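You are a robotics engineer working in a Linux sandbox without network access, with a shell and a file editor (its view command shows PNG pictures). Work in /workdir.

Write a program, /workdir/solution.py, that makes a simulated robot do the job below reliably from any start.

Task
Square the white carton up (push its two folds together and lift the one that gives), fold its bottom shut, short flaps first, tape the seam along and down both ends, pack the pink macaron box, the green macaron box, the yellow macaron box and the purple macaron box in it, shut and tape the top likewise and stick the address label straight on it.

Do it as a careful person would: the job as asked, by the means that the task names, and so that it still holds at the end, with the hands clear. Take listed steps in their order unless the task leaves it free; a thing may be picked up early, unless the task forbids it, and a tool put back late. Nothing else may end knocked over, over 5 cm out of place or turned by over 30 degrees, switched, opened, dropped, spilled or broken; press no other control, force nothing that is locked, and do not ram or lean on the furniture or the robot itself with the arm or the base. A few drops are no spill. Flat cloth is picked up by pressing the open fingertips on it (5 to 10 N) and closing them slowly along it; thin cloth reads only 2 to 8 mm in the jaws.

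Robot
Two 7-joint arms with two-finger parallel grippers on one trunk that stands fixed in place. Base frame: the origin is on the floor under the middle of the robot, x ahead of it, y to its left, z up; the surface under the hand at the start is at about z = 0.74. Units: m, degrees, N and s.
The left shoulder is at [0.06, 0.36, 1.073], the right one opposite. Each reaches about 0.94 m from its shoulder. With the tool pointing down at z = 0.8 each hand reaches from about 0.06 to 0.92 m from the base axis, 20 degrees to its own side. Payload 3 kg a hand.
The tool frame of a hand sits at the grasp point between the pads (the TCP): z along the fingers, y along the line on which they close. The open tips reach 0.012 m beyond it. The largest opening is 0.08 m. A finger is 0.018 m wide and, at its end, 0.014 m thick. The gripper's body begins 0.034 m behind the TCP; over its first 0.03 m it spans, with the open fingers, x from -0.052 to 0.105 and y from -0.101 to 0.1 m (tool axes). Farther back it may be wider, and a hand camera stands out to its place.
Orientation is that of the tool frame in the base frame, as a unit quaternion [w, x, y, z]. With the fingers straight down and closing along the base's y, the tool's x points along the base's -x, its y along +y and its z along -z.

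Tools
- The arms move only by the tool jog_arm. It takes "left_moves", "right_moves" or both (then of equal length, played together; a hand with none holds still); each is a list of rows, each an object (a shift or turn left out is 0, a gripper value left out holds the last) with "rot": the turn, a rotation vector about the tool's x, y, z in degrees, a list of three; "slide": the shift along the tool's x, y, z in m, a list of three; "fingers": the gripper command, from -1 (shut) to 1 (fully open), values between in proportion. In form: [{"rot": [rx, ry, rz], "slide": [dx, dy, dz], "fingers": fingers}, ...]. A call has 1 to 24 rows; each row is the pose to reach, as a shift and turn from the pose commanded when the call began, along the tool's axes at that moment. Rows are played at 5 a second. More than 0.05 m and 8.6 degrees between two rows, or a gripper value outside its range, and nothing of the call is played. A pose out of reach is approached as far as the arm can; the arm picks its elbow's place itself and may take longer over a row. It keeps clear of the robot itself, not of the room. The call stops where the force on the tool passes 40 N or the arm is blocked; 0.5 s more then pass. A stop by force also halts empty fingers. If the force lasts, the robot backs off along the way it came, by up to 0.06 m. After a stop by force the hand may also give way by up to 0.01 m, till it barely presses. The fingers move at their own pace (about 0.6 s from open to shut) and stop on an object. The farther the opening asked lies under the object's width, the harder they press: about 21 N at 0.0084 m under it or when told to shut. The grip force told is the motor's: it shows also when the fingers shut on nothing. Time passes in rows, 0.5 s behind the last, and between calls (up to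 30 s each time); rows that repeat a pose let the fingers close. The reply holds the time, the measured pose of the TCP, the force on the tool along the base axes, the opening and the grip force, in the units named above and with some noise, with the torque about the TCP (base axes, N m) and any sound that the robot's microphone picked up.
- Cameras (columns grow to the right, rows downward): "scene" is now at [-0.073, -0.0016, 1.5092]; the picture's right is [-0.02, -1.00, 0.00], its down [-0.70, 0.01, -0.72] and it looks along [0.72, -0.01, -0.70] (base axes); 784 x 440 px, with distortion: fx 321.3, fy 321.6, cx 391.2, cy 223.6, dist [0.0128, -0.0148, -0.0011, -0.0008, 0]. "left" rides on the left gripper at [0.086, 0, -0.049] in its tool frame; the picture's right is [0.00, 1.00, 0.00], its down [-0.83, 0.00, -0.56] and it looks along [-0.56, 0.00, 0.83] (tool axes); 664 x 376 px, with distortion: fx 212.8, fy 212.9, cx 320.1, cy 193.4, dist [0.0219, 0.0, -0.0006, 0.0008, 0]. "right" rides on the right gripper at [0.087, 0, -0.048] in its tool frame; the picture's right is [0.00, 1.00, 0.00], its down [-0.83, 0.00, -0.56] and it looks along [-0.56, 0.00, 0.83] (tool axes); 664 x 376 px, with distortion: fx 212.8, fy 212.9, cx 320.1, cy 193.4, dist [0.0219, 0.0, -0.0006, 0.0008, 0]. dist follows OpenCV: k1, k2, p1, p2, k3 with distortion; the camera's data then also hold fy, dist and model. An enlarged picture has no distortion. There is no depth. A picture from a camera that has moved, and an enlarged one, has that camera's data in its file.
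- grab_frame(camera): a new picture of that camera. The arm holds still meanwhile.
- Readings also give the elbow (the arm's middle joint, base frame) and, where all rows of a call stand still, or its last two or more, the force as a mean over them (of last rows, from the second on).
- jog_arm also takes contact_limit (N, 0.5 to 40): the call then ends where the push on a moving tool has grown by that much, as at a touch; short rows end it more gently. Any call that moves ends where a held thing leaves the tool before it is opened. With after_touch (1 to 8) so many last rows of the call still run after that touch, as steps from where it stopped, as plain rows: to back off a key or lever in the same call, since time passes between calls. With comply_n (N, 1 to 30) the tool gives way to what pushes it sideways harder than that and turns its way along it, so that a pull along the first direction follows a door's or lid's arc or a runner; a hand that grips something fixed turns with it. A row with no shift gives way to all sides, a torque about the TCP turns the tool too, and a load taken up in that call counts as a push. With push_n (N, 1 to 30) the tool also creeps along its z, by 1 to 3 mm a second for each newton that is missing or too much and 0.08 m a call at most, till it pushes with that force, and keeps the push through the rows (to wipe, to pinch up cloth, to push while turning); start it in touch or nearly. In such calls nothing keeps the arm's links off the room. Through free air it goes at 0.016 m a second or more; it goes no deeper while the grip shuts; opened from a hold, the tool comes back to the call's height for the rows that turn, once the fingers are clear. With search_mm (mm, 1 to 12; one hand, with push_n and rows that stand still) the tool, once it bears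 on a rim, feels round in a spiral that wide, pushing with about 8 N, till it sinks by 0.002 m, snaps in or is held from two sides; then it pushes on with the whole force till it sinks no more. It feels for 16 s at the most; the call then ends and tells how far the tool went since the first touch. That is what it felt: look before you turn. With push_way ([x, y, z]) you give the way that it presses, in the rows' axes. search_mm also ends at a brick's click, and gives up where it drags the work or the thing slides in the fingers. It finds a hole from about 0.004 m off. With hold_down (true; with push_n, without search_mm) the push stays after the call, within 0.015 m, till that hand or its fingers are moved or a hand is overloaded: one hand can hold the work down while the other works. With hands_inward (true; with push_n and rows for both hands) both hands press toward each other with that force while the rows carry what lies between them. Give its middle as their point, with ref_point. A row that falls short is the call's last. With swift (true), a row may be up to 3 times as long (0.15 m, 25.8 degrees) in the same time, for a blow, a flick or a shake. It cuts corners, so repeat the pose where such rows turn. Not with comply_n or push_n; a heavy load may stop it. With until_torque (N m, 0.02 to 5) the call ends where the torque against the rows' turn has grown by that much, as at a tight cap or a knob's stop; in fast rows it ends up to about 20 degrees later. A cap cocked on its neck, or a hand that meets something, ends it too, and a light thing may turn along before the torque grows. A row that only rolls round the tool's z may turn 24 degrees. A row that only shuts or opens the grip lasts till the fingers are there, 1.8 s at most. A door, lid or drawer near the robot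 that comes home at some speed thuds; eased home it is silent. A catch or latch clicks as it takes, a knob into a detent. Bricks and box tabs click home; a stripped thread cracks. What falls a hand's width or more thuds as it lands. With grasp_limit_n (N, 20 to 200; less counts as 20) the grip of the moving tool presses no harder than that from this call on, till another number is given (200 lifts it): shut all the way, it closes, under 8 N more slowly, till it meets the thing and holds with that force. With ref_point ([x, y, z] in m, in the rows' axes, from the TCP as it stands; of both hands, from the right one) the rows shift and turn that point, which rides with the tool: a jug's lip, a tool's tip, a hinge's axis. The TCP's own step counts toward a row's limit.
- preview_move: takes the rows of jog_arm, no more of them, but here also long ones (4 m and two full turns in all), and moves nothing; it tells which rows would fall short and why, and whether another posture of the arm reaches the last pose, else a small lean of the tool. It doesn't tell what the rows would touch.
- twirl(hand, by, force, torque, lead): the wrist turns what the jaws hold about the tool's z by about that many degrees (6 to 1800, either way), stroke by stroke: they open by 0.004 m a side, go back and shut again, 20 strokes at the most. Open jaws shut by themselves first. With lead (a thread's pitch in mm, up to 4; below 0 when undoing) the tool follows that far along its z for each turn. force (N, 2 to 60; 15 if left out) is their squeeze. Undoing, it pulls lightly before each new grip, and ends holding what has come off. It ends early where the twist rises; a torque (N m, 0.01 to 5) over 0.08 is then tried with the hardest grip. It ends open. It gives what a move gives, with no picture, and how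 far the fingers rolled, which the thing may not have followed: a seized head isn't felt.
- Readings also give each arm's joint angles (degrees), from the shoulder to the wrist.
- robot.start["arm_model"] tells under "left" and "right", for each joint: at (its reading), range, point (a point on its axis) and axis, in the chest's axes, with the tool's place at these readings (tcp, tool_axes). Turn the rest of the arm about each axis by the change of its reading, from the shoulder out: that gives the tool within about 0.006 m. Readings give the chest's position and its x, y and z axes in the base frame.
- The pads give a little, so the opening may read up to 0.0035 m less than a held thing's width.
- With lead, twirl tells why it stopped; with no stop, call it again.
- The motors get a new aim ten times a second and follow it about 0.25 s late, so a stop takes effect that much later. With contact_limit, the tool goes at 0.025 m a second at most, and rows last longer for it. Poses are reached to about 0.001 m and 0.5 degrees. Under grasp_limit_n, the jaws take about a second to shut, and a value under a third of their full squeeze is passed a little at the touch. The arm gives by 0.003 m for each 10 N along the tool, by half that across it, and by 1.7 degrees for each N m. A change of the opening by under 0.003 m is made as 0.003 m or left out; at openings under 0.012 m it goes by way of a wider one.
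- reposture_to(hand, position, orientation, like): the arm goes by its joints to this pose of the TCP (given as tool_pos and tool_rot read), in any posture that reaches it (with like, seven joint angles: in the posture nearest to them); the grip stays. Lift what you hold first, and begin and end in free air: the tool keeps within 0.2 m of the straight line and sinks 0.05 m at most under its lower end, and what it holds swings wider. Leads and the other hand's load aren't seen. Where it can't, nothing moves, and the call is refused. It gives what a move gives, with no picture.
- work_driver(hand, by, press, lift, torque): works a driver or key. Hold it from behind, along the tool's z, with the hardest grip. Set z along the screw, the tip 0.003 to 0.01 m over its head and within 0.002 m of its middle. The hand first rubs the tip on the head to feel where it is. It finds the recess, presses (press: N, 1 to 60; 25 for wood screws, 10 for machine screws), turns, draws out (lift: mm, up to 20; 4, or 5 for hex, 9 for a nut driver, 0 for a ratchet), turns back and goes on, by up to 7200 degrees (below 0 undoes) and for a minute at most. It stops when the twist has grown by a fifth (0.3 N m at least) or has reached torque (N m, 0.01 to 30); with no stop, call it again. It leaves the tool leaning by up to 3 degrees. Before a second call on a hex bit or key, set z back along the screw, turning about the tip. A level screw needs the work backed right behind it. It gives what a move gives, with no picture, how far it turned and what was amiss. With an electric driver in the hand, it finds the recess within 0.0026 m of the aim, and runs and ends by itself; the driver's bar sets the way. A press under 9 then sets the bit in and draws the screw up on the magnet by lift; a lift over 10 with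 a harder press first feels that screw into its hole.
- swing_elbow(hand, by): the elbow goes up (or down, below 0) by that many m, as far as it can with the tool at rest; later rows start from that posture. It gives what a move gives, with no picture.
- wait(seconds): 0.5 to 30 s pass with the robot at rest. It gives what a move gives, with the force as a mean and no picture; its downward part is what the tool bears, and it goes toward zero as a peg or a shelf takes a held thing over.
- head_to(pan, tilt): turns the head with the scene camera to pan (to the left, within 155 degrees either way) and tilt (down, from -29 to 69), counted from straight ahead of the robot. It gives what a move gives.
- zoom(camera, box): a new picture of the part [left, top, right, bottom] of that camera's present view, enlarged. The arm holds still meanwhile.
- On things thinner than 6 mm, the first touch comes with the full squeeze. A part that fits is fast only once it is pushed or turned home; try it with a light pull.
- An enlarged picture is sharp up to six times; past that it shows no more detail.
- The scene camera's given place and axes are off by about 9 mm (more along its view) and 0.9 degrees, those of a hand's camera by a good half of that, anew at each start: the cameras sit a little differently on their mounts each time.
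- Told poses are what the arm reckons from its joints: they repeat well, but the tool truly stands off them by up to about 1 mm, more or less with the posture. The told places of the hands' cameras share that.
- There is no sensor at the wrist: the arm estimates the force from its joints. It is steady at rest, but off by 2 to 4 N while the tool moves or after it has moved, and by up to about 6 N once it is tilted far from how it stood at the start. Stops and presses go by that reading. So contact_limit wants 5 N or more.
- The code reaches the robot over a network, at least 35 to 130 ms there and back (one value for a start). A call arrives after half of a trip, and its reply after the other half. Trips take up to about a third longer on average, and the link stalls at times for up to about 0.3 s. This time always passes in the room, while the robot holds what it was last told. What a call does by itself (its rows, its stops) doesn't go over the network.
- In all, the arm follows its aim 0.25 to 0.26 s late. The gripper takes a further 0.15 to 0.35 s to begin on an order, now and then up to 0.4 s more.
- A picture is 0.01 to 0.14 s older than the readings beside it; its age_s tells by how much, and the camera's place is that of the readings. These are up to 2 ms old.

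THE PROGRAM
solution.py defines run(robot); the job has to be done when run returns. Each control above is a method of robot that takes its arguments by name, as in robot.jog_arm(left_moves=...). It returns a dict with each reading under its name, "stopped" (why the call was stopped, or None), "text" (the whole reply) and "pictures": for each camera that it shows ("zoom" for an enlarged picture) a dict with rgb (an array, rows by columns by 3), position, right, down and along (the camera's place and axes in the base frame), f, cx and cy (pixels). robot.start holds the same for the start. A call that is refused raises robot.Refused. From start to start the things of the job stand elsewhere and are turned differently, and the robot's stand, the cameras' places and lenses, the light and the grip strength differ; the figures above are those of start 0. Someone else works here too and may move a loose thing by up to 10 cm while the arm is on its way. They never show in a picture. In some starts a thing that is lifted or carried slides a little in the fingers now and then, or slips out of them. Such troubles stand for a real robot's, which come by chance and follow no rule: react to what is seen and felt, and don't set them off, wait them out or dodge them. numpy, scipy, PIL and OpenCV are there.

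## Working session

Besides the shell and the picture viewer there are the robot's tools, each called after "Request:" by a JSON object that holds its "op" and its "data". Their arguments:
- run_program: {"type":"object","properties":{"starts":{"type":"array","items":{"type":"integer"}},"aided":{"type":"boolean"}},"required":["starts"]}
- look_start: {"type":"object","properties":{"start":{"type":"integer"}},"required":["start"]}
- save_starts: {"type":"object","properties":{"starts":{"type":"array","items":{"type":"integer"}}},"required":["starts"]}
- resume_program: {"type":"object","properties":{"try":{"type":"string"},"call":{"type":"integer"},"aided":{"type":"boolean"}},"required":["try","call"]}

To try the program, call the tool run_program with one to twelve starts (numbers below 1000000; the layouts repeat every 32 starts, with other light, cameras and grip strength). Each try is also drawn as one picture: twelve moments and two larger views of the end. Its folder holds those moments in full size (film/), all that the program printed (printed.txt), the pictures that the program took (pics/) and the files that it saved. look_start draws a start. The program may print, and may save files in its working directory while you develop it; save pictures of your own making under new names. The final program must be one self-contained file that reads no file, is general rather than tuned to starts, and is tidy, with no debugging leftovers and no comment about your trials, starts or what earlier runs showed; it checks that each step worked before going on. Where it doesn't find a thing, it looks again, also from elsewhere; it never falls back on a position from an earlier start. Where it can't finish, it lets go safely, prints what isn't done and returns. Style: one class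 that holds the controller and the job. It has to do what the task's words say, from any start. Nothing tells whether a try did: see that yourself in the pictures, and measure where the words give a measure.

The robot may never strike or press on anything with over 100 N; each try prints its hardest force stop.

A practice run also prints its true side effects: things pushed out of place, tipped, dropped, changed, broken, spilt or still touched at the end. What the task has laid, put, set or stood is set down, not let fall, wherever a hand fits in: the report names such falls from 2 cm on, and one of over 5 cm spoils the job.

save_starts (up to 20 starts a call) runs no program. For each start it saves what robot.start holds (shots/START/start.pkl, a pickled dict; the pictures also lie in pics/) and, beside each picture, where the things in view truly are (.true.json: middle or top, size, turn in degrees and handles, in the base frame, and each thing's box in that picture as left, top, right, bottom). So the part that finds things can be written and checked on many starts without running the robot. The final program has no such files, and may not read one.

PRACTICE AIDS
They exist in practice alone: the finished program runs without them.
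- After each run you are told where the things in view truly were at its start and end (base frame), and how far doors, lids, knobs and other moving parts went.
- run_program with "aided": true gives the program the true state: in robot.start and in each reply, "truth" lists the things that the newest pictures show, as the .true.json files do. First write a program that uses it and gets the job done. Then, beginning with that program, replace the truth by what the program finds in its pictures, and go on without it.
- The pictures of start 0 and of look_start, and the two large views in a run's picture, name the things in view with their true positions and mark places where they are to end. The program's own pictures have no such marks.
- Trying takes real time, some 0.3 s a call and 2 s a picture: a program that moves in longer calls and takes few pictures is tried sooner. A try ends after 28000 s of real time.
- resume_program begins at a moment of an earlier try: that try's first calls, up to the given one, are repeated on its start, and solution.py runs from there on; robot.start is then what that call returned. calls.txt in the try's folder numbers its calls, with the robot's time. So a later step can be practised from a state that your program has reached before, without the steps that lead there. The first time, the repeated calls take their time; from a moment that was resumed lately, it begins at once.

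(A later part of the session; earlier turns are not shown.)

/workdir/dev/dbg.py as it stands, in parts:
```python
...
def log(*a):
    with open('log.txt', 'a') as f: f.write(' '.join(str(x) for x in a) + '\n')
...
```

```bash
cd /workdir/runs; cat > ../dev/gl.sh <<'E'
#!/bin/bash
# gl.sh run stage : compact right-hand log of a taping stage
sed -n "/stage $2/,/stage $(($2+1))/p" /workdir/runs/$1/log.txt | grep -E 'gun\[|STOP' | sed -E 's/^#([0-9]+) t[0-9]+ /\1 /; s/roll_tape:[0-9]+<//; s/<<module>:74//; s/ l F\[[^]]*\]//; s/\|.*(in\[[^]]*\]).*/\1/; s/heard: //' | cut -c1-${3:-150}
E
chmod +x ../dev/gl.sh; for s in 0 13 4; do echo == $s; ../dev/gl.sh 027_start$s 2; done; sed -n 8,14p 027_start10/log.txt | cut -c1-250
```

```text
== 0
94 take_gun:516<tape_seam:577 R[638 -252 803] F[1 0 -4] o22 T[0. 0.4 -0.2] g21 gun[-1 1 0] t1 in[611  16 926]
95 tape_seam:578 R[639 -252 994] F[1 0 -4] o22 T[0.1 0.3 -0.3] g21 gun[-1 1 1] t0 in[611  16 926]
96 tape_seam:579 R[738 -181 1164] F[-1 3 -5] o22 T[0.5 0.1 -0.3] g21 gun[-1 1 0] t88 in[611  16 926]
97 tape_seam:579 R[808 -39 1153] F[0 3 -5] o22 T[0.6 0. -0.2] g21 gun[-1 1 0] t90 in[611  16 926]
100 tape_seam:582 R[858 -55 1019] F[-1 3 -4] o22 T[0.6 0. -0.2] g21 gun[-1 1 -1] t90 in[611  16 926]
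101 press_on_end:566 R[849 -52 1020] F[-1 3 -4] o22 T[0.6 -0.2 -0.2] g21 gun[-1 0 -1] t90 in[611  16 926]
102 press_on_end:566 R[848 -51 1019] F[1 2 -4] o22 T[0.5 -0.3 -0.2] g21 gun[-1 1 -1] t90 in[610  16 926]
103 press_on_end:566 R[846 -51 1020] F[3 2 -4] o22 T[0.4 -0.6 -0.2] g21 gun[-1 1 0] t90 in[610  16 926]
104 press_on_end:566 R[845 -51 1019] F[4 2 -4] o22 T[0.4 -0.6 0. ] g21 gun[-2 1 0] t90 rip in[610  16 926]
105 press_on_end:568 R[844 -50 1018] F[4 2 -4] o22 T[0.5 -0.6 -0.1] g21 gun[-2 1 -1] t90 in[610  16 926]
106 tape_seam:584 R[843 -50 1063] F[3 3 -5] o22 T[0.3 -0.6 -0.3] g21 gun[-1 2 1] t90 in[610  16 926]
107 tape_seam:587 R[720 -14 1120] F[0 2 4] o22 T[0.8 0.3 -0.2] g21 gun[-2 1 0] t90 snap, rip, rip in[610  16 926]
108 tape_seam:587 R[669 0 1125] F[0 3 4] o22 T[0.8 0.2 -0.1] g21 gun[-2 1 1] t90 rip in[610  16 926]
109 hold_beside_seam:552<tape_seam:588 L[624 75 961] F[0 0 4] o70 T[0.8 0.3 -0.1] g21 gun[-1 0 0] t90 in[610  16 926]
110 hold_beside_seam:555<tape_seam:588 L[624 75 949] F[-2 1 13] o70 T[0.7 0.2 -0.2] g21 gun[-2 1 0] t90 in[610  16 926]
111 tape_seam:589 R[490 52 1128] F[1 4 3] o22 T[0.6 -0.1 -0.2] g21 gun[-2 0 0] t90 rip, rip, rip, rip in[610  16 926]
112 tape_seam:589 R[474 56 1127] F[0 3 2] o22 T[1. -0.2 -0.1] g21 gun[-2 0 0] t90 in[610  16 926]
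113 tape_seam:590 R[359 89 1051] F[-1 4 -4] o22 T[0.6 0.3 0. ] g21 gun[-2 1 0] t90 in[611  16 926]
114 press_on_end:566 R[360 89 1051] F[-1 4 -4] o22 T[0.6 0.3 0. ] g21 gun[-1 0 0] t90 in[611  16 926]
115 press_on_end:566 R[361 89 1052] F[-3 4 -4] o22 T[0.6 0.4 -0.1] g21 gun[-2 0 -1] t90 in[611  16 926]
116 press_on_end:566 R[362 88 1052] F[-4 5 -4] o22 T[0.8 0.5 -0.1] g21 gun[-2 0 0] t90 in[611  16 926]
117 press_on_end:566 R[364 88 1052] F[-4 6 -4] o22 T[0.8 0.6 -0.3] g21 gun[-2 -1 0] t90 in[611  16 926]
118 press_on_end:566 R[365 87 1052] F[-4 5 -4] o23 T[0.8 0.6 -0.3] g21 gun[-2 -1 0] t90 in[611  16 926]
119 press_on_end:566 R[366 87 1051] F[-4 5 -4] o23 T[0.8 0.6 -0.2] g21 gun[-3 -1 0] t90 in[611  16 926]
120 press_on_end:566 R[368 86 1051] F[-4 6 -4] o23 T[0.7 0.6 -0.3] g21 gun[-3 -2 0] t90 in[611  16 926]
121 press_on_end:566 R[369 86 1051] F[-4 5 -4] o23 T[0.8 0.7 -0.3] g21 gun[-3 -3 0] t90 in[611  16 926]
122 press_on_end:566 R[372 85 1051] F[-4 4 -4] o23 T[0.7 0.7 -0.3] g20 gun[-4 -2 0] t90 in[611  16 926]
123 press_on_end:566 R[373 85 1051] F[-5 5 -4] o24 T[0.8 0.6 -0.3] g21 gun[-4 -3 0] t90 in[611  16 926]
124 press_on_end:566 R[374 85 1051] F[-5 5 -4] o24 T[0.8 0.7 -0.3] g21 gun[-4 -3 0] t91 in[611  16 926]
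125 press_on_end:566 R[375 84 1052] F[-4 5 -4] o24 T[0.8 0.7 -0.3] g21 gun[-4 -4 0] t91 in[611  16 926]
126 press_on_end:566 R[376 84 1052] F[-4 4 -4] o24 T[0.9 0.7 -0.3] g21 gun[-4 -5 0] t91 in[611  16 926]
127 press_on_end:566 R[378 84 1052] F[-4 4 -4] o24 T[0.8 0.5 -0.2] g21 gun[-5 -5 0] t91 in[611  16 926]
128 let_go:830 R[379 83 1152] F[0 3 -5] o24 T[0.8 0.1 -0.2] g21 gun[-5 -5 0] t90 in[611  16 926]
129 return_gun:537<let_go:831 R[638 -252 1015] F[0 0 -5] o22 T[-0. 0.4 -0.2] g21 gun[-4 2 7] t8 snap in[611  16 926]
130 return_gun:537<let_go:831 R[640 -252 790] F[0 -1 0] o22 T[0.2 -0.1 0. ] g21 gun[-3 1 6] t7 in[611  16 926]
131 return_gun:538<let_go:831 R[640 -252 769] F[1 0 0] o22 T[0.3 -0.3 -0. ] g21 gun[-3 1 1] t0 in[611  16 926]
132 return_gun:539<let_go:831 R[640 -252 768] F[0 -1 0] o60 T[0.4 0.1 -0.1] g0 gun[-4 1 0] t0 in[611  16 926]
== 13
94 take_gun:516<tape_seam:577 R[677 -270 803] F[0 1 -5] o22 T[-0.3 0.3 0.3] g24 gun[-1 1 0] t0 in[605  17 926]
95 tape_seam:578 R[677 -270 994] F[0 -1 -6] o22 T[-0.1 0.2 0.2] g24 gun[0 2 0] t0 in[605  17 926]
96 tape_seam:579 R[729 -185 1160] F[3 1 -5] o22 T[0.2 0.2 0.4] g24 gun[-1 0 1] t86 in[605  17 926]
97 tape_seam:579 R[801 -42 1152] F[4 0 -5] o22 T[0.2 0. 0.6] g24 gun[-1 0 1] t90 in[605  17 926]
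100 tape_seam:582 R[850 -57 1018] F[5 0 -5] o22 T[0. -0.1 0.4] g24 gun[-1 0 1] t90 in[605  17 926]
101 press_on_end:566 R[841 -54 1018] F[5 -1 -4] o22 T[0. 0. 0.5] g24 gun[-1 0 0] t90 in[605  17 926]
102 press_on_end:566 R[840 -55 1019] F[5 0 -5] o22 T[0.1 -0.2 0.4] g24 gun[-1 1 1] t90 in[605  17 926]
103 press_on_end:566 R[839 -54 1019] F[7 0 -4] o22 T[0. -0.4 0.3] g24 gun[-1 1 0] t90 in[605  17 926]
104 press_on_end:566 R[838 -54 1019] F[9 -2 -4] o22 T[-0.1 -0.4 0.4] g24 gun[-1 0 0] t90 rip in[605  17 926]
105 press_on_end:568 R[836 -54 1019] F[10 -1 -4] o22 T[-0.1 -0.5 0.5] g24 gun[-1 1 1] t90 in[604  17 926]
106 tape_seam:584 R[836 -54 1062] F[9 -2 -6] o22 T[0. -0.7 0.6] g24 gun[-2 1 1] t90 in[604  17 926]
107 tape_seam:587 R[716 -17 1116] F[10 -2 -3] o29 T[-0.1 -0.8 0.6] g24 gun[4 11 1] t90 snap, rip, rip in[604  17 926]
108 tape_seam:587 R[663 1 1126] F[5 -1 5] o31 T[0.1 -0.5 0.7] g24 gun[5 14 0] t90 rip in[600  19 926]
109 hold_beside_seam:552<tape_seam:588 L[620 76 963] F[0 0 -1] o70 r F[6 2 6] T[0.1 -0.6 0.7] g24 gun[5 14 0] t90 in[600  19 926]
110 hold_beside_seam:555<tape_seam:588 L[620 74 949] F[0 -1 5] o70 r F[5 0 6] T[0. -0.5 0.7] g24 gun[5 14 1] t90 in[600  19 926]
111 tape_seam:589 R[484 55 1126] F[5 -1 3] o22 T[0.3 0.1 0.6] g24 gun[0 0 0] t90 rip, rip, rip, rip in[600  19 926]
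112 tape_seam:589 R[470 59 1125] F[5 -1 -2] o22 T[0.4 0.1 0.7] g24 gun[0 0 1] t90 in[600  19 926]
113 tape_seam:590 R[355 94 1050] F[4 0 -5] o22 T[0.2 0.4 0.8] g24 gun[1 0 0] t90 in[600  19 926]
114 press_on_end:566 R[355 94 1050] F[4 1 -5] o22 T[0.2 0.5 0.8] g24 gun[1 0 0] t90 in[600  19 926]
115 press_on_end:566 R[356 94 1051] F[2 2 -4] o22 T[0.3 0.6 0.8] g24 gun[1 1 0] t90 in[601  19 926]
116 press_on_end:566 R[357 94 1051] F[2 1 -4] o22 T[0.3 0.6 0.8] g24 gun[1 0 1] t90 in[601  19 926]
117 press_on_end:566 R[359 93 1052] F[1 1 -4] o22 T[0.2 0.6 0.7] g24 gun[1 -1 0] t90 in[601  19 926]
118 press_on_end:566 R[360 92 1051] F[1 1 -5] o23 T[0.3 0.6 0.6] g24 gun[0 -1 0] t90 in[601  19 926]
119 press_on_end:566 R[361 92 1051] F[0 1 -6] o23 T[0.4 0.6 0.5] g24 gun[0 -1 0] t90 in[601  19 926]
120 press_on_end:566 R[363 92 1052] F[0 0 -6] o23 T[0.4 0.6 0.6] g24 gun[-1 -1 0] t90 in[601  19 926]
121 press_on_end:566 R[365 91 1051] F[0 1 -5] o23 T[0.4 0.6 0.5] g24 gun[-1 -2 0] t90 rip in[601  19 926]
122 press_on_end:568 R[366 90 1052] F[0 2 -5] o23 T[0.4 0.6 0.5] g24 gun[-1 -2 0] t90 in[601  19 926]
123 tape_seam:593 R[366 91 1011] F[1 0 -3] o23 T[0.1 0.6 0.6] g24 gun[-1 -3 0] t90 in[602  19 926]
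124 cut_tape:605 R[385 85 1028] F[1 0 -4] o23 T[0.2 0.4 0.3] g24 gun[-1 -3 0] t90 in[602  19 926]
125 cut_tape:605 R[393 82 1036] F[3 2 -5] o23 T[0.3 0.2 0.6] g24 gun[-1 -3 0] t90 snap in[602  19 926]
126 tape_seam:595 R[413 76 1153] F[3 0 -7] o22 T[0.3 0.2 0.5] g24 gun[-1 0 0] t90 in[602  19 926]
127 tape_seam:596 R[557 -72 1192] F[3 0 -5] o22 T[0. 0.1 0.3] g24 gun[-1 0 0] t90 in[602  19 926]
128 return_gun:537<tape_seam:597 R[678 -269 1018] F[1 2 -5] o22 T[-0.3 0.4 0.2] g24 gun[-1 1 1] t1 in[602  19 926]
129 return_gun:537<tape_seam:597 R[677 -270 788] F[1 2 -5] o22 T[-0.3 0.4 0.1] g24 gun[-1 2 0] t1 in[602  19 926]
130 return_gun:538<tape_seam:597 R[677 -270 769] F[-2 2 -2] o22 T[-0.2 -0.1 0.1] g24 gun[0 1 1] t0 in[602  19 926]
131 return_gun:539<tape_seam:597 R[676 -270 768] F[2 1 0] o60 T[-0.1 0.2 0.2] g0 gun[-1 1 -1] t0 in[602  19 926]
== 4
92 take_gun:516<tape_seam:577 R[710 -217 803] F[1 0 -4] o22 T[-0.2 0.3 0. ] g27 gun[0 1 0] t1 in[596  19 926]
93 tape_seam:578 R[710 -217 993] F[1 1 -5] o22 T[-0.2 0.4 -0. ] g27 gun[1 0 0] t0 in[596  19 926]
94 tape_seam:579 R[724 -180 1160] F[-2 0 -4] o22 T[-0.1 0.3 -0.3] g27 gun[2 1 2] t86 in[596  19 926]
95 tape_seam:579 R[793 -40 1153] F[-2 -1 -4] o22 T[-0.1 0.1 -0.2] g27 gun[1 1 2] t91 in[596  19 926]
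98 tape_seam:582 R[835 -53 1023] F[-1 0 -5] o22 T[0. 0.1 -0.2] g27 gun[1 0 2] t91 in[596  19 926]
99 press_on_end:566 R[826 -51 1024] F[0 0 -4] o22 T[0. 0.2 -0.1] g27 gun[1 0 1] t91 in[596  19 926]
100 press_on_end:566 R[825 -51 1024] F[-1 0 -4] o22 T[-0.2 0.2 -0.2] g27 gun[1 0 1] t91 in[596  19 926]
101 press_on_end:566 R[824 -50 1024] F[-1 -1 -4] o22 T[-0.1 0.2 -0.2] g27 gun[1 1 1] t91 in[596  19 926]
102 press_on_end:566 R[823 -50 1025] F[1 0 -4] o22 T[-0.2 -0.1 -0.2] g27 gun[2 0 2] t90 in[596  19 926]
103 press_on_end:566 R[822 -50 1025] F[2 0 -4] o22 T[-0.2 -0.2 -0.3] g27 gun[1 0 2] t90 in[596  19 926]
104 press_on_end:566 R[821 -50 1025] F[3 -1 -2] o22 T[-0.3 -0.5 -0.3] g27 gun[1 0 2] t90 rip in[595  19 926]
105 press_on_end:568 R[819 -50 1024] F[4 -1 -4] o22 T[-0.2 -0.5 -0.2] g27 gun[2 1 2] t90 in[595  19 926]
106 tape_seam:584 R[819 -49 1068] F[2 -1 -4] o22 T[-0.5 -0.4 -0.2] g26 gun[2 1 2] t90 rip in[595  19 926]
107 tape_seam:587 R[700 -12 1119] F[0 0 6] o22 T[0. 0.6 -0. ] g27 gun[0 0 2] t90 rip, rip in[596  19 926]
108 tape_seam:587 R[654 2 1123] F[-1 0 4] o22 T[-0.1 0.3 -0.4] g27 gun[1 0 2] t90 rip in[596  19 926]
109 hold_beside_seam:552<tape_seam:588 L[610 78 963] F[2 -2 -2] o70 T[-0.3 0.4 -0.2] g27 gun[1 0 2] t90 in[596  19 926]
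110 hold_beside_seam:555<tape_seam:588 L[610 78 949] F[1 -1 6] o70 T[-0.3 0.5 -0.2] g27 gun[1 0 2] t90 in[596  19 926]
111 tape_seam:589 R[475 57 1126] F[0 1 0] o22 T[0. 0.2 -0.2] g26 gun[0 0 2] t90 rip, rip, rip, rip in[596  19 926]
112 tape_seam:589 R[461 61 1125] F[-1 1 0] o22 T[-0. 0.4 -0.1] g28 gun[1 1 1] t90 in[596  19 926]
113 tape_seam:590 R[346 97 1052] F[-2 0 -4] o22 T[0.1 0.6 -0. ] g27 gun[0 1 1] t90 in[596  19 926]
114 press_on_end:566 R[346 97 1052] F[-1 -1 -4] o22 T[-0. 0.4 -0.1] g27 gun[1 1 1] t90 in[596  19 926]
115 press_on_end:566 R[348 96 1051] F[-3 0 -4] o22 T[0.2 0.7 -0.1] g27 gun[1 0 1] t90 in[596  19 926]
116 press_on_end:566 R[349 96 1051] F[-4 3 -4] o22 T[0.1 0.9 -0.3] g27 gun[0 1 1] t90 in[596  19 926]
117 press_on_end:566 R[350 95 1052] F[-6 3 -4] o22 T[0.1 1. -0.3] g27 gun[0 1 1] t90 rip in[596  19 926]
118 press_on_end:568 R[352 95 1052] F[-5 2 -4] o22 T[0.1 1. -0.2] g27 gun[0 -1 2] t90 in[597  19 926]
119 tape_seam:593 R[352 95 1012] F[-5 1 -3] o22 T[0.2 0.9 -0. ] g27 gun[0 0 1] t90 rip in[597  19 926]
120 cut_tape:605 R[370 90 1028] F[-3 1 -4] o22 T[0.1 0.7 -0.1] g28 gun[0 0 2] t90 rip in[597  19 926]
121 cut_tape:605 R[379 86 1035] F[-3 2 -3] o22 T[-0. 0.7 -0.4] g27 gun[0 0 2] t91 snap in[597  19 926]
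122 tape_seam:595 R[405 79 1152] F[0 0 -4] o22 T[-0. 0.4 -0.2] g27 gun[0 0 1] t91 in[597  19 926]
123 tape_seam:596 R[548 -69 1192] F[-2 1 -3] o22 T[-0.2 0.3 -0.2] g26 gun[0 0 2] t90 in[597  19 926]
125 let_go:830 R[548 -70 1292] F[0 -1 -4] o22 T[-0.2 0.3 -0.1] g27 gun[0 0 1] t90 in[597  19 926]
#17 t18 take_box:696<bring_box_near:722 R[842 -27 868] F[0 2 2] o80 | bw178 in[595 180 823] y-90
#19 t19 take_box:700<bring_box_near:722 R[847 -25 798] F[2 0 -1] o80 | bw178 in[595 180 823] y-90
#20 t21 take_box:701<bring_box_near:722 R[847 -25 778] F[1 0 2] o80 STOP stopped in row 1 (right hand): the force on the tool changed by as much as was asked; the commanded pose now l | bw178 in[595 180 823] y-90
#21 t22 take_box:705<bring_box_near:722 R[847 -24 778] F[1 0 2] o80 | bw178 in[595 180 823] y-90
#22 t26 park:212<take_box:706 R[539 -281 1128] F[0 1 2] o80 | in[595 180 823] y-90
#24 t29 take_box:696<bring_box_near:722 R[842 -28 868] F[0 -1 1] o80 | bw178 in[595 180 823] y-90
#26 t30 take_box:700<bring_box_near:722 R[847 -26 798] F[0 0 0] o80 | bw178 in[595 180 823] y-90
```

```bash
cd /workdir; ls dev; wc -l dev/*.py
```

```text
core.py
ctl.py
dbg.py
dry.py
dry2.py
dryall.sh
e1.py
e10.py
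e11.py
e12.py
e13.py
e14.py
e15.py
e16.py
e17.py
e18.py
e2.py
e3.py
e4.py
e5.py
e6.py
e7.py
e8.py
e9.py
gl.sh
head.py
ik.py
job.py
lay.py
ld.py
mk.py
mk.sh
mont.py
pr.sh
see0.py
t1.py
t2.py
t3.py
t4.py
t5.py
vw.py
   170 dev/core.py
   126 dev/ctl.py
   145 dev/dbg.py
    54 dev/dry.py
    40 dev/dry2.py
    24 dev/e1.py
    32 dev/e10.py
    38 dev/e11.py
    30 dev/e12.py
    26 dev/e13.py
    28 dev/e14.py
    25 dev/e15.py
    36 dev/e16.py
    19 dev/e17.py
    23 dev/e18.py
    21 dev/e2.py
    13 dev/e3.py
    13 dev/e4.py
    46 dev/e5.py
    78 dev/e6.py
    52 dev/e7.py
     4 dev/e8.py
    31 dev/e9.py
    93 dev/head.py
    33 dev/ik.py
   610 dev/job.py
    14 dev/lay.py
     5 dev/ld.py
    13 dev/mk.py
    17 dev/mont.py
    26 dev/see0.py
    14 dev/t1.py
    40 dev/t2.py
    20 dev/t3.py
    14 dev/t4.py
    22 dev/t5.py
    17 dev/vw.py
  2012 total
```

```bash
cd /workdir/dev; cat head.py ctl.py see0.py
```

```text
"""Squares a flat carton up, tapes its bottom, packs four macaron boxes, tapes its top and labels it."""
import re

import cv2
import numpy as np
from scipy.optimize import least_squares
from scipy.spatial.transform import Rotation

LEFT, RIGHT = HANDS = 'left', 'right'
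SIDE = {LEFT: 1, RIGHT: -1}
X, Y, Z = np.eye(3)

TABLE = 0.74
TIP, FINGER = 0.012, 0.009  # a fingertip's reach beyond the TCP, and half of its width
PARK_JOINTS = [5, -14, 0, 125, 8, 67, -87]

# The carton: panels from crease to crease, and where the flaps hinge when it stands.
LENGTH, WIDTH, HEIGHT, CARD, FLAP = 0.23, 0.16, 0.111, 0.0035, 0.0818
END_HINGE, SIDE_HINGE = (LENGTH + CARD) / 2, (WIDTH + CARD) / 2
RIM_BOTTOM_UP, RIM_UPRIGHT = TABLE + 0.1915, TABLE + 0.1128

BOX = np.array([0.138, 0.047, 0.045])
BOXES = 'pink', 'green', 'yellow', 'purple'

# The tape gun's own axes: to its nose, to its blade's side, and along the axle of its roll.
GUN_GRIP = np.array([-0.037, -0.0165, -0.001])
GUN_ROLLER, ROLLER_RADIUS = np.array([0.1415, -0.0505, 0.0]), 0.0127
GUN_LEVEL = TABLE + 0.029
TAIL = 0.052  # how far the tape runs down an end wall: just short of half-way

LABEL_LENGTH, LABEL_WIDTH, LABEL_LEVEL = 0.114, 0.076, TABLE + 0.075


def vec(*parts):
    return np.array(parts, float)


def unit(v):
    return v / np.linalg.norm(v)


def sin(degrees):
    return np.sin(np.radians(degrees))


def cos(degrees):
    return np.cos(np.radians(degrees))


def heading(degrees):
    return vec(cos(degrees), sin(degrees), 0)


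def azimuth(v):
    return np.degrees(np.arctan2(v[1], v[0]))


def wrap(degrees, period=360):
    return (degrees + period / 2) % period - period / 2


def turn(axis, degrees):
    return Rotation.from_rotvec(unit(axis) * np.radians(degrees)).as_matrix()


def turn_between(first, second):
    """The rotation vector, in degrees and in the first frame's axes, that leads to the second frame."""
    return np.degrees(Rotation.from_matrix(first.T @ second).as_rotvec())


def tool_axes(fingers, camera):
    """Tool axes with the fingers pointing one way and the hand's camera towards another."""
    z = unit(fingers)
    y = unit(np.cross(z, camera))
    return np.column_stack([np.cross(y, z), y, z])


def leaning(outward, degrees):
    """Tool axes that point down, with the wrist leaning outward and the camera on that side."""
    return tool_axes(-Z * cos(degrees) - outward * sin(degrees), outward)


def rectangle_gap(points, centre, yaw, half):
    """How far the nearest of the points lies outside a rectangle on the table; negative inside."""
    local = np.abs((points - centre) @ turn(Z, yaw))[:, :2] - half
    return (np.linalg.norm(np.maximum(local, 0), axis=1) + np.minimum(local.max(axis=1), 0)).min()


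def outline(centre, yaw, half):
    """Points all round a rectangle on the table."""
    steps = np.linspace(-1, 1, 15)
    ring = [(u, v, 0) for s in steps for u, v in ((s, -1), (s, 1), (-1, s), (1, s))]
    return centre + (np.array(ring) * [*half, 0]) @ turn(Z, yaw).T


class Packer:
    """The controller of both arms and the packing job."""

    def __init__(self, robot):
        self.robot = robot
        self.readings = robot.start
        self.aim = {hand: self.measured(hand) for hand in HANDS}
        self.sounds = []
        self.things = {}  # name: (centre, yaw) as last seen
        self.table_edge, self.table_back = None, None  # how far the bare table reaches along x
        self.centre, self.yaw, self.rim = None, None, RIM_BOTTOM_UP  # the standing carton
        self.unpacked = list(BOXES)
        self.gun_home = None  # set while the right hand holds the gun
        self.gun_in_tool = None
        self.set_up_cameras()

    # ------------------------------------------------------------------ controller

    def call(self, control, **arguments):
        reply = getattr(self.robot, control)(**arguments)
        if 'left_tool_pos' in reply:
            self.readings = reply
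        self.sounds += re.findall(r'heard:(.*)', reply['text'])
        return reply

    def heard(self, sound):
        return any(sound in line for line in self.sounds)

    def measured(self, hand):
        w, x, y, z = self.readings[hand + '_tool_rot']
        return vec(*self.readings[hand + '_tool_pos']), Rotation.from_quat([x, y, z, w]).as_matrix()

    def opening(self, hand):
        return self.readings[hand + '_opening']

    def force(self, hand):
        return vec(*self.readings[hand + '_contact_force'])

    @staticmethod
    def require(condition, trouble):
        if not condition:
            raise RuntimeError(trouble)

    def interpolate(self, ways, speed, spin, gently):
        """Rows of (position, axes, opening) that take the hands through their waypoints in step."""
        rows = {hand: [] for hand in ways}
        last = {hand: self.aim[hand] for hand in ways}
        for index in range(max(map(len, ways.values()))):
            legs, count = {}, 1
            for hand, way in ways.items():
                position, axes, opening = (*way[min(index, len(way) - 1)], None)[:3]
                shift, twist = position - last[hand][0], turn_between(last[hand][1], axes)
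                legs[hand] = (*last[hand], shift, np.radians(twist), opening)
                last[hand] = position, axes
                seconds = max(np.linalg.norm(shift) / speed, np.linalg.norm(twist) / spin)
                count = max(count, int(np.ceil(5 * seconds - 1e-6)))
            parts = np.arange(1, count + 1) / count
            if gently:
                parts = (1 - np.cos(np.pi * parts)) / 2
            for hand, (position, axes, shift, twist, opening) in legs.items():
                rows[hand] += [(position + shift * part, axes @ Rotation.from_rotvec(twist * part).as_matrix(), opening)
                               for part in parts]
        return rows

    def jog_row(self, hand, position, axes, opening):
        origin, base = self.aim[hand]
        row = {'slide': (base.T @ (position - origin)).tolist(), 'rot': turn_between(base, axes).tolist()}
        if opening is not None:
            row['fingers'] = float(np.clip(opening / 0.04 - 1, -1, 1))
        return row

    def move(self, left=(), right=(), speed=0.22, spin=41, hold=0.0, gently=False, may_stop=False, **options):
        """Moves through waypoints (position, axes[, opening]); tells whether the last one was reached."""
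        ways = {hand: way for hand, way in zip(HANDS, (left, right)) if len(way)}
        rows = {hand: way + way[-1:] * round(5 * hold) for hand, way in self.interpolate(ways, speed, spin, gently).items()}
        for first in range(0, max(map(len, rows.values())), 24):
            part = {hand: way[first:first + 24] for hand, way in rows.items()}
            moves = {hand + '_moves': [self.jog_row(hand, *row) for row in way] for hand, way in part.items()}
            trouble = self.call('jog_arm', **moves, **options)['stopped']
            for hand, way in part.items():
                position, axes = self.measured(hand)
                self.aim[hand] = way[-1][:2]
                if np.linalg.norm(position - way[-1][0]) > 0.02 or np.linalg.norm(turn_between(axes, way[-1][1])) > 8:
                    trouble = trouble or f'the {hand} hand fell short of its goal'
            if trouble:
                self.aim = {hand: self.measured(hand) for hand in HANDS}
                self.require(may_stop, trouble)
                return False
        return True

    def move_one(self, hand, *way, **options):
        return self.move(**{hand: way}, **options)

    def move_both(self, pairs, **options):
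        return self.move([pair[0] for pair in pairs], [pair[1] for pair in pairs], **options)

    def shifted(self, hand, shift, opening=None):
        position, axes = self.aim[hand]
        return position + shift, axes, opening

    def set_fingers(self, hand, opening, **options):
        return self.move_one(hand, self.shifted(hand, 0, opening), **options)

    @staticmethod
    def park_pose(hand):
        return vec(0.54, 0.28 * SIDE[hand], TABLE + 0.39), leaning(Y * SIDE[hand], 10), 0.08

    def park(self, *hands):
        """Takes hands up and aside, where they hide nothing, look at the table's middle and sit well."""
        hands = hands or HANDS
        ways = {}
        for hand in hands:
            position, axes = self.aim[hand]
            ways[hand] = [self.shifted(hand, Z * max(0, self.rim + 0.13 - position[2]))]
            if np.linalg.norm(turn_between(axes, self.park_pose(hand)[1])) < 115:
                ways[hand].append(self.park_pose(hand))
        self.move(**ways, may_stop=True)
        for hand in hands:
            position, axes, _ = self.park_pose(hand)
            cramped = np.abs(vec(*self.readings[hand + '_joint angles']) - PARK_JOINTS).max() > 25
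            if cramped or np.linalg.norm(self.aim[hand][0] - position) > 0.005:
                x, y, z, w = Rotation.from_matrix(axes).as_quat().tolist()
                self.call('reposture_to', hand=hand, position=position.tolist(), orientation=[w, x, y, z], like=PARK_JOINTS)
                self.aim[hand] = self.measured(hand)

    # ------------------------------------------------------------------ cameras

    def set_up_cameras(self):
        """Notes how each camera sits: on its hand's tool frame, or in the base frame."""
        self.mounts = {}
        for camera, view in self.robot.start['pictures'].items():
            origin, base = self.carrier(camera)
            axes = np.column_stack([view['right'], view['down'], view['along']])
            self.mounts[camera] = dict(place=base.T @ (view['position'] - origin), axes=base.T @ axes, f=view['f'],
                                       middle=vec(view['cx'], view['cy']), size=vec(*view['rgb'].shape[1::-1]))

    def carrier(self, camera):
        return self.measured(camera) if camera in HANDS else (np.zeros(3), np.eye(3))

    def picture(self, camera, points=None):
        """An undistorted picture, enlarged on the given points."""
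        mount, (origin, base) = self.mounts[camera], self.carrier(camera)
        low, high = np.zeros(2), mount['size']
        if points is not None:
            local = ((points - origin) @ base - mount['place']) @ mount['axes']
            pixels = mount['f'] * local[:, :2] / np.maximum(local[:, 2:], 0.01) + mount['middle']
            low = np.clip(pixels.min(axis=0), 0, mount['size'] - 60)
            high = np.clip(pixels.max(axis=0), low + 60, mount['size'])
        view = self.call('zoom', camera=camera, box=[int(edge) for edge in (*low, *high)])['pictures']['zoom']
        return dict(view, camera=camera, carrier=self.carrier(camera))
```

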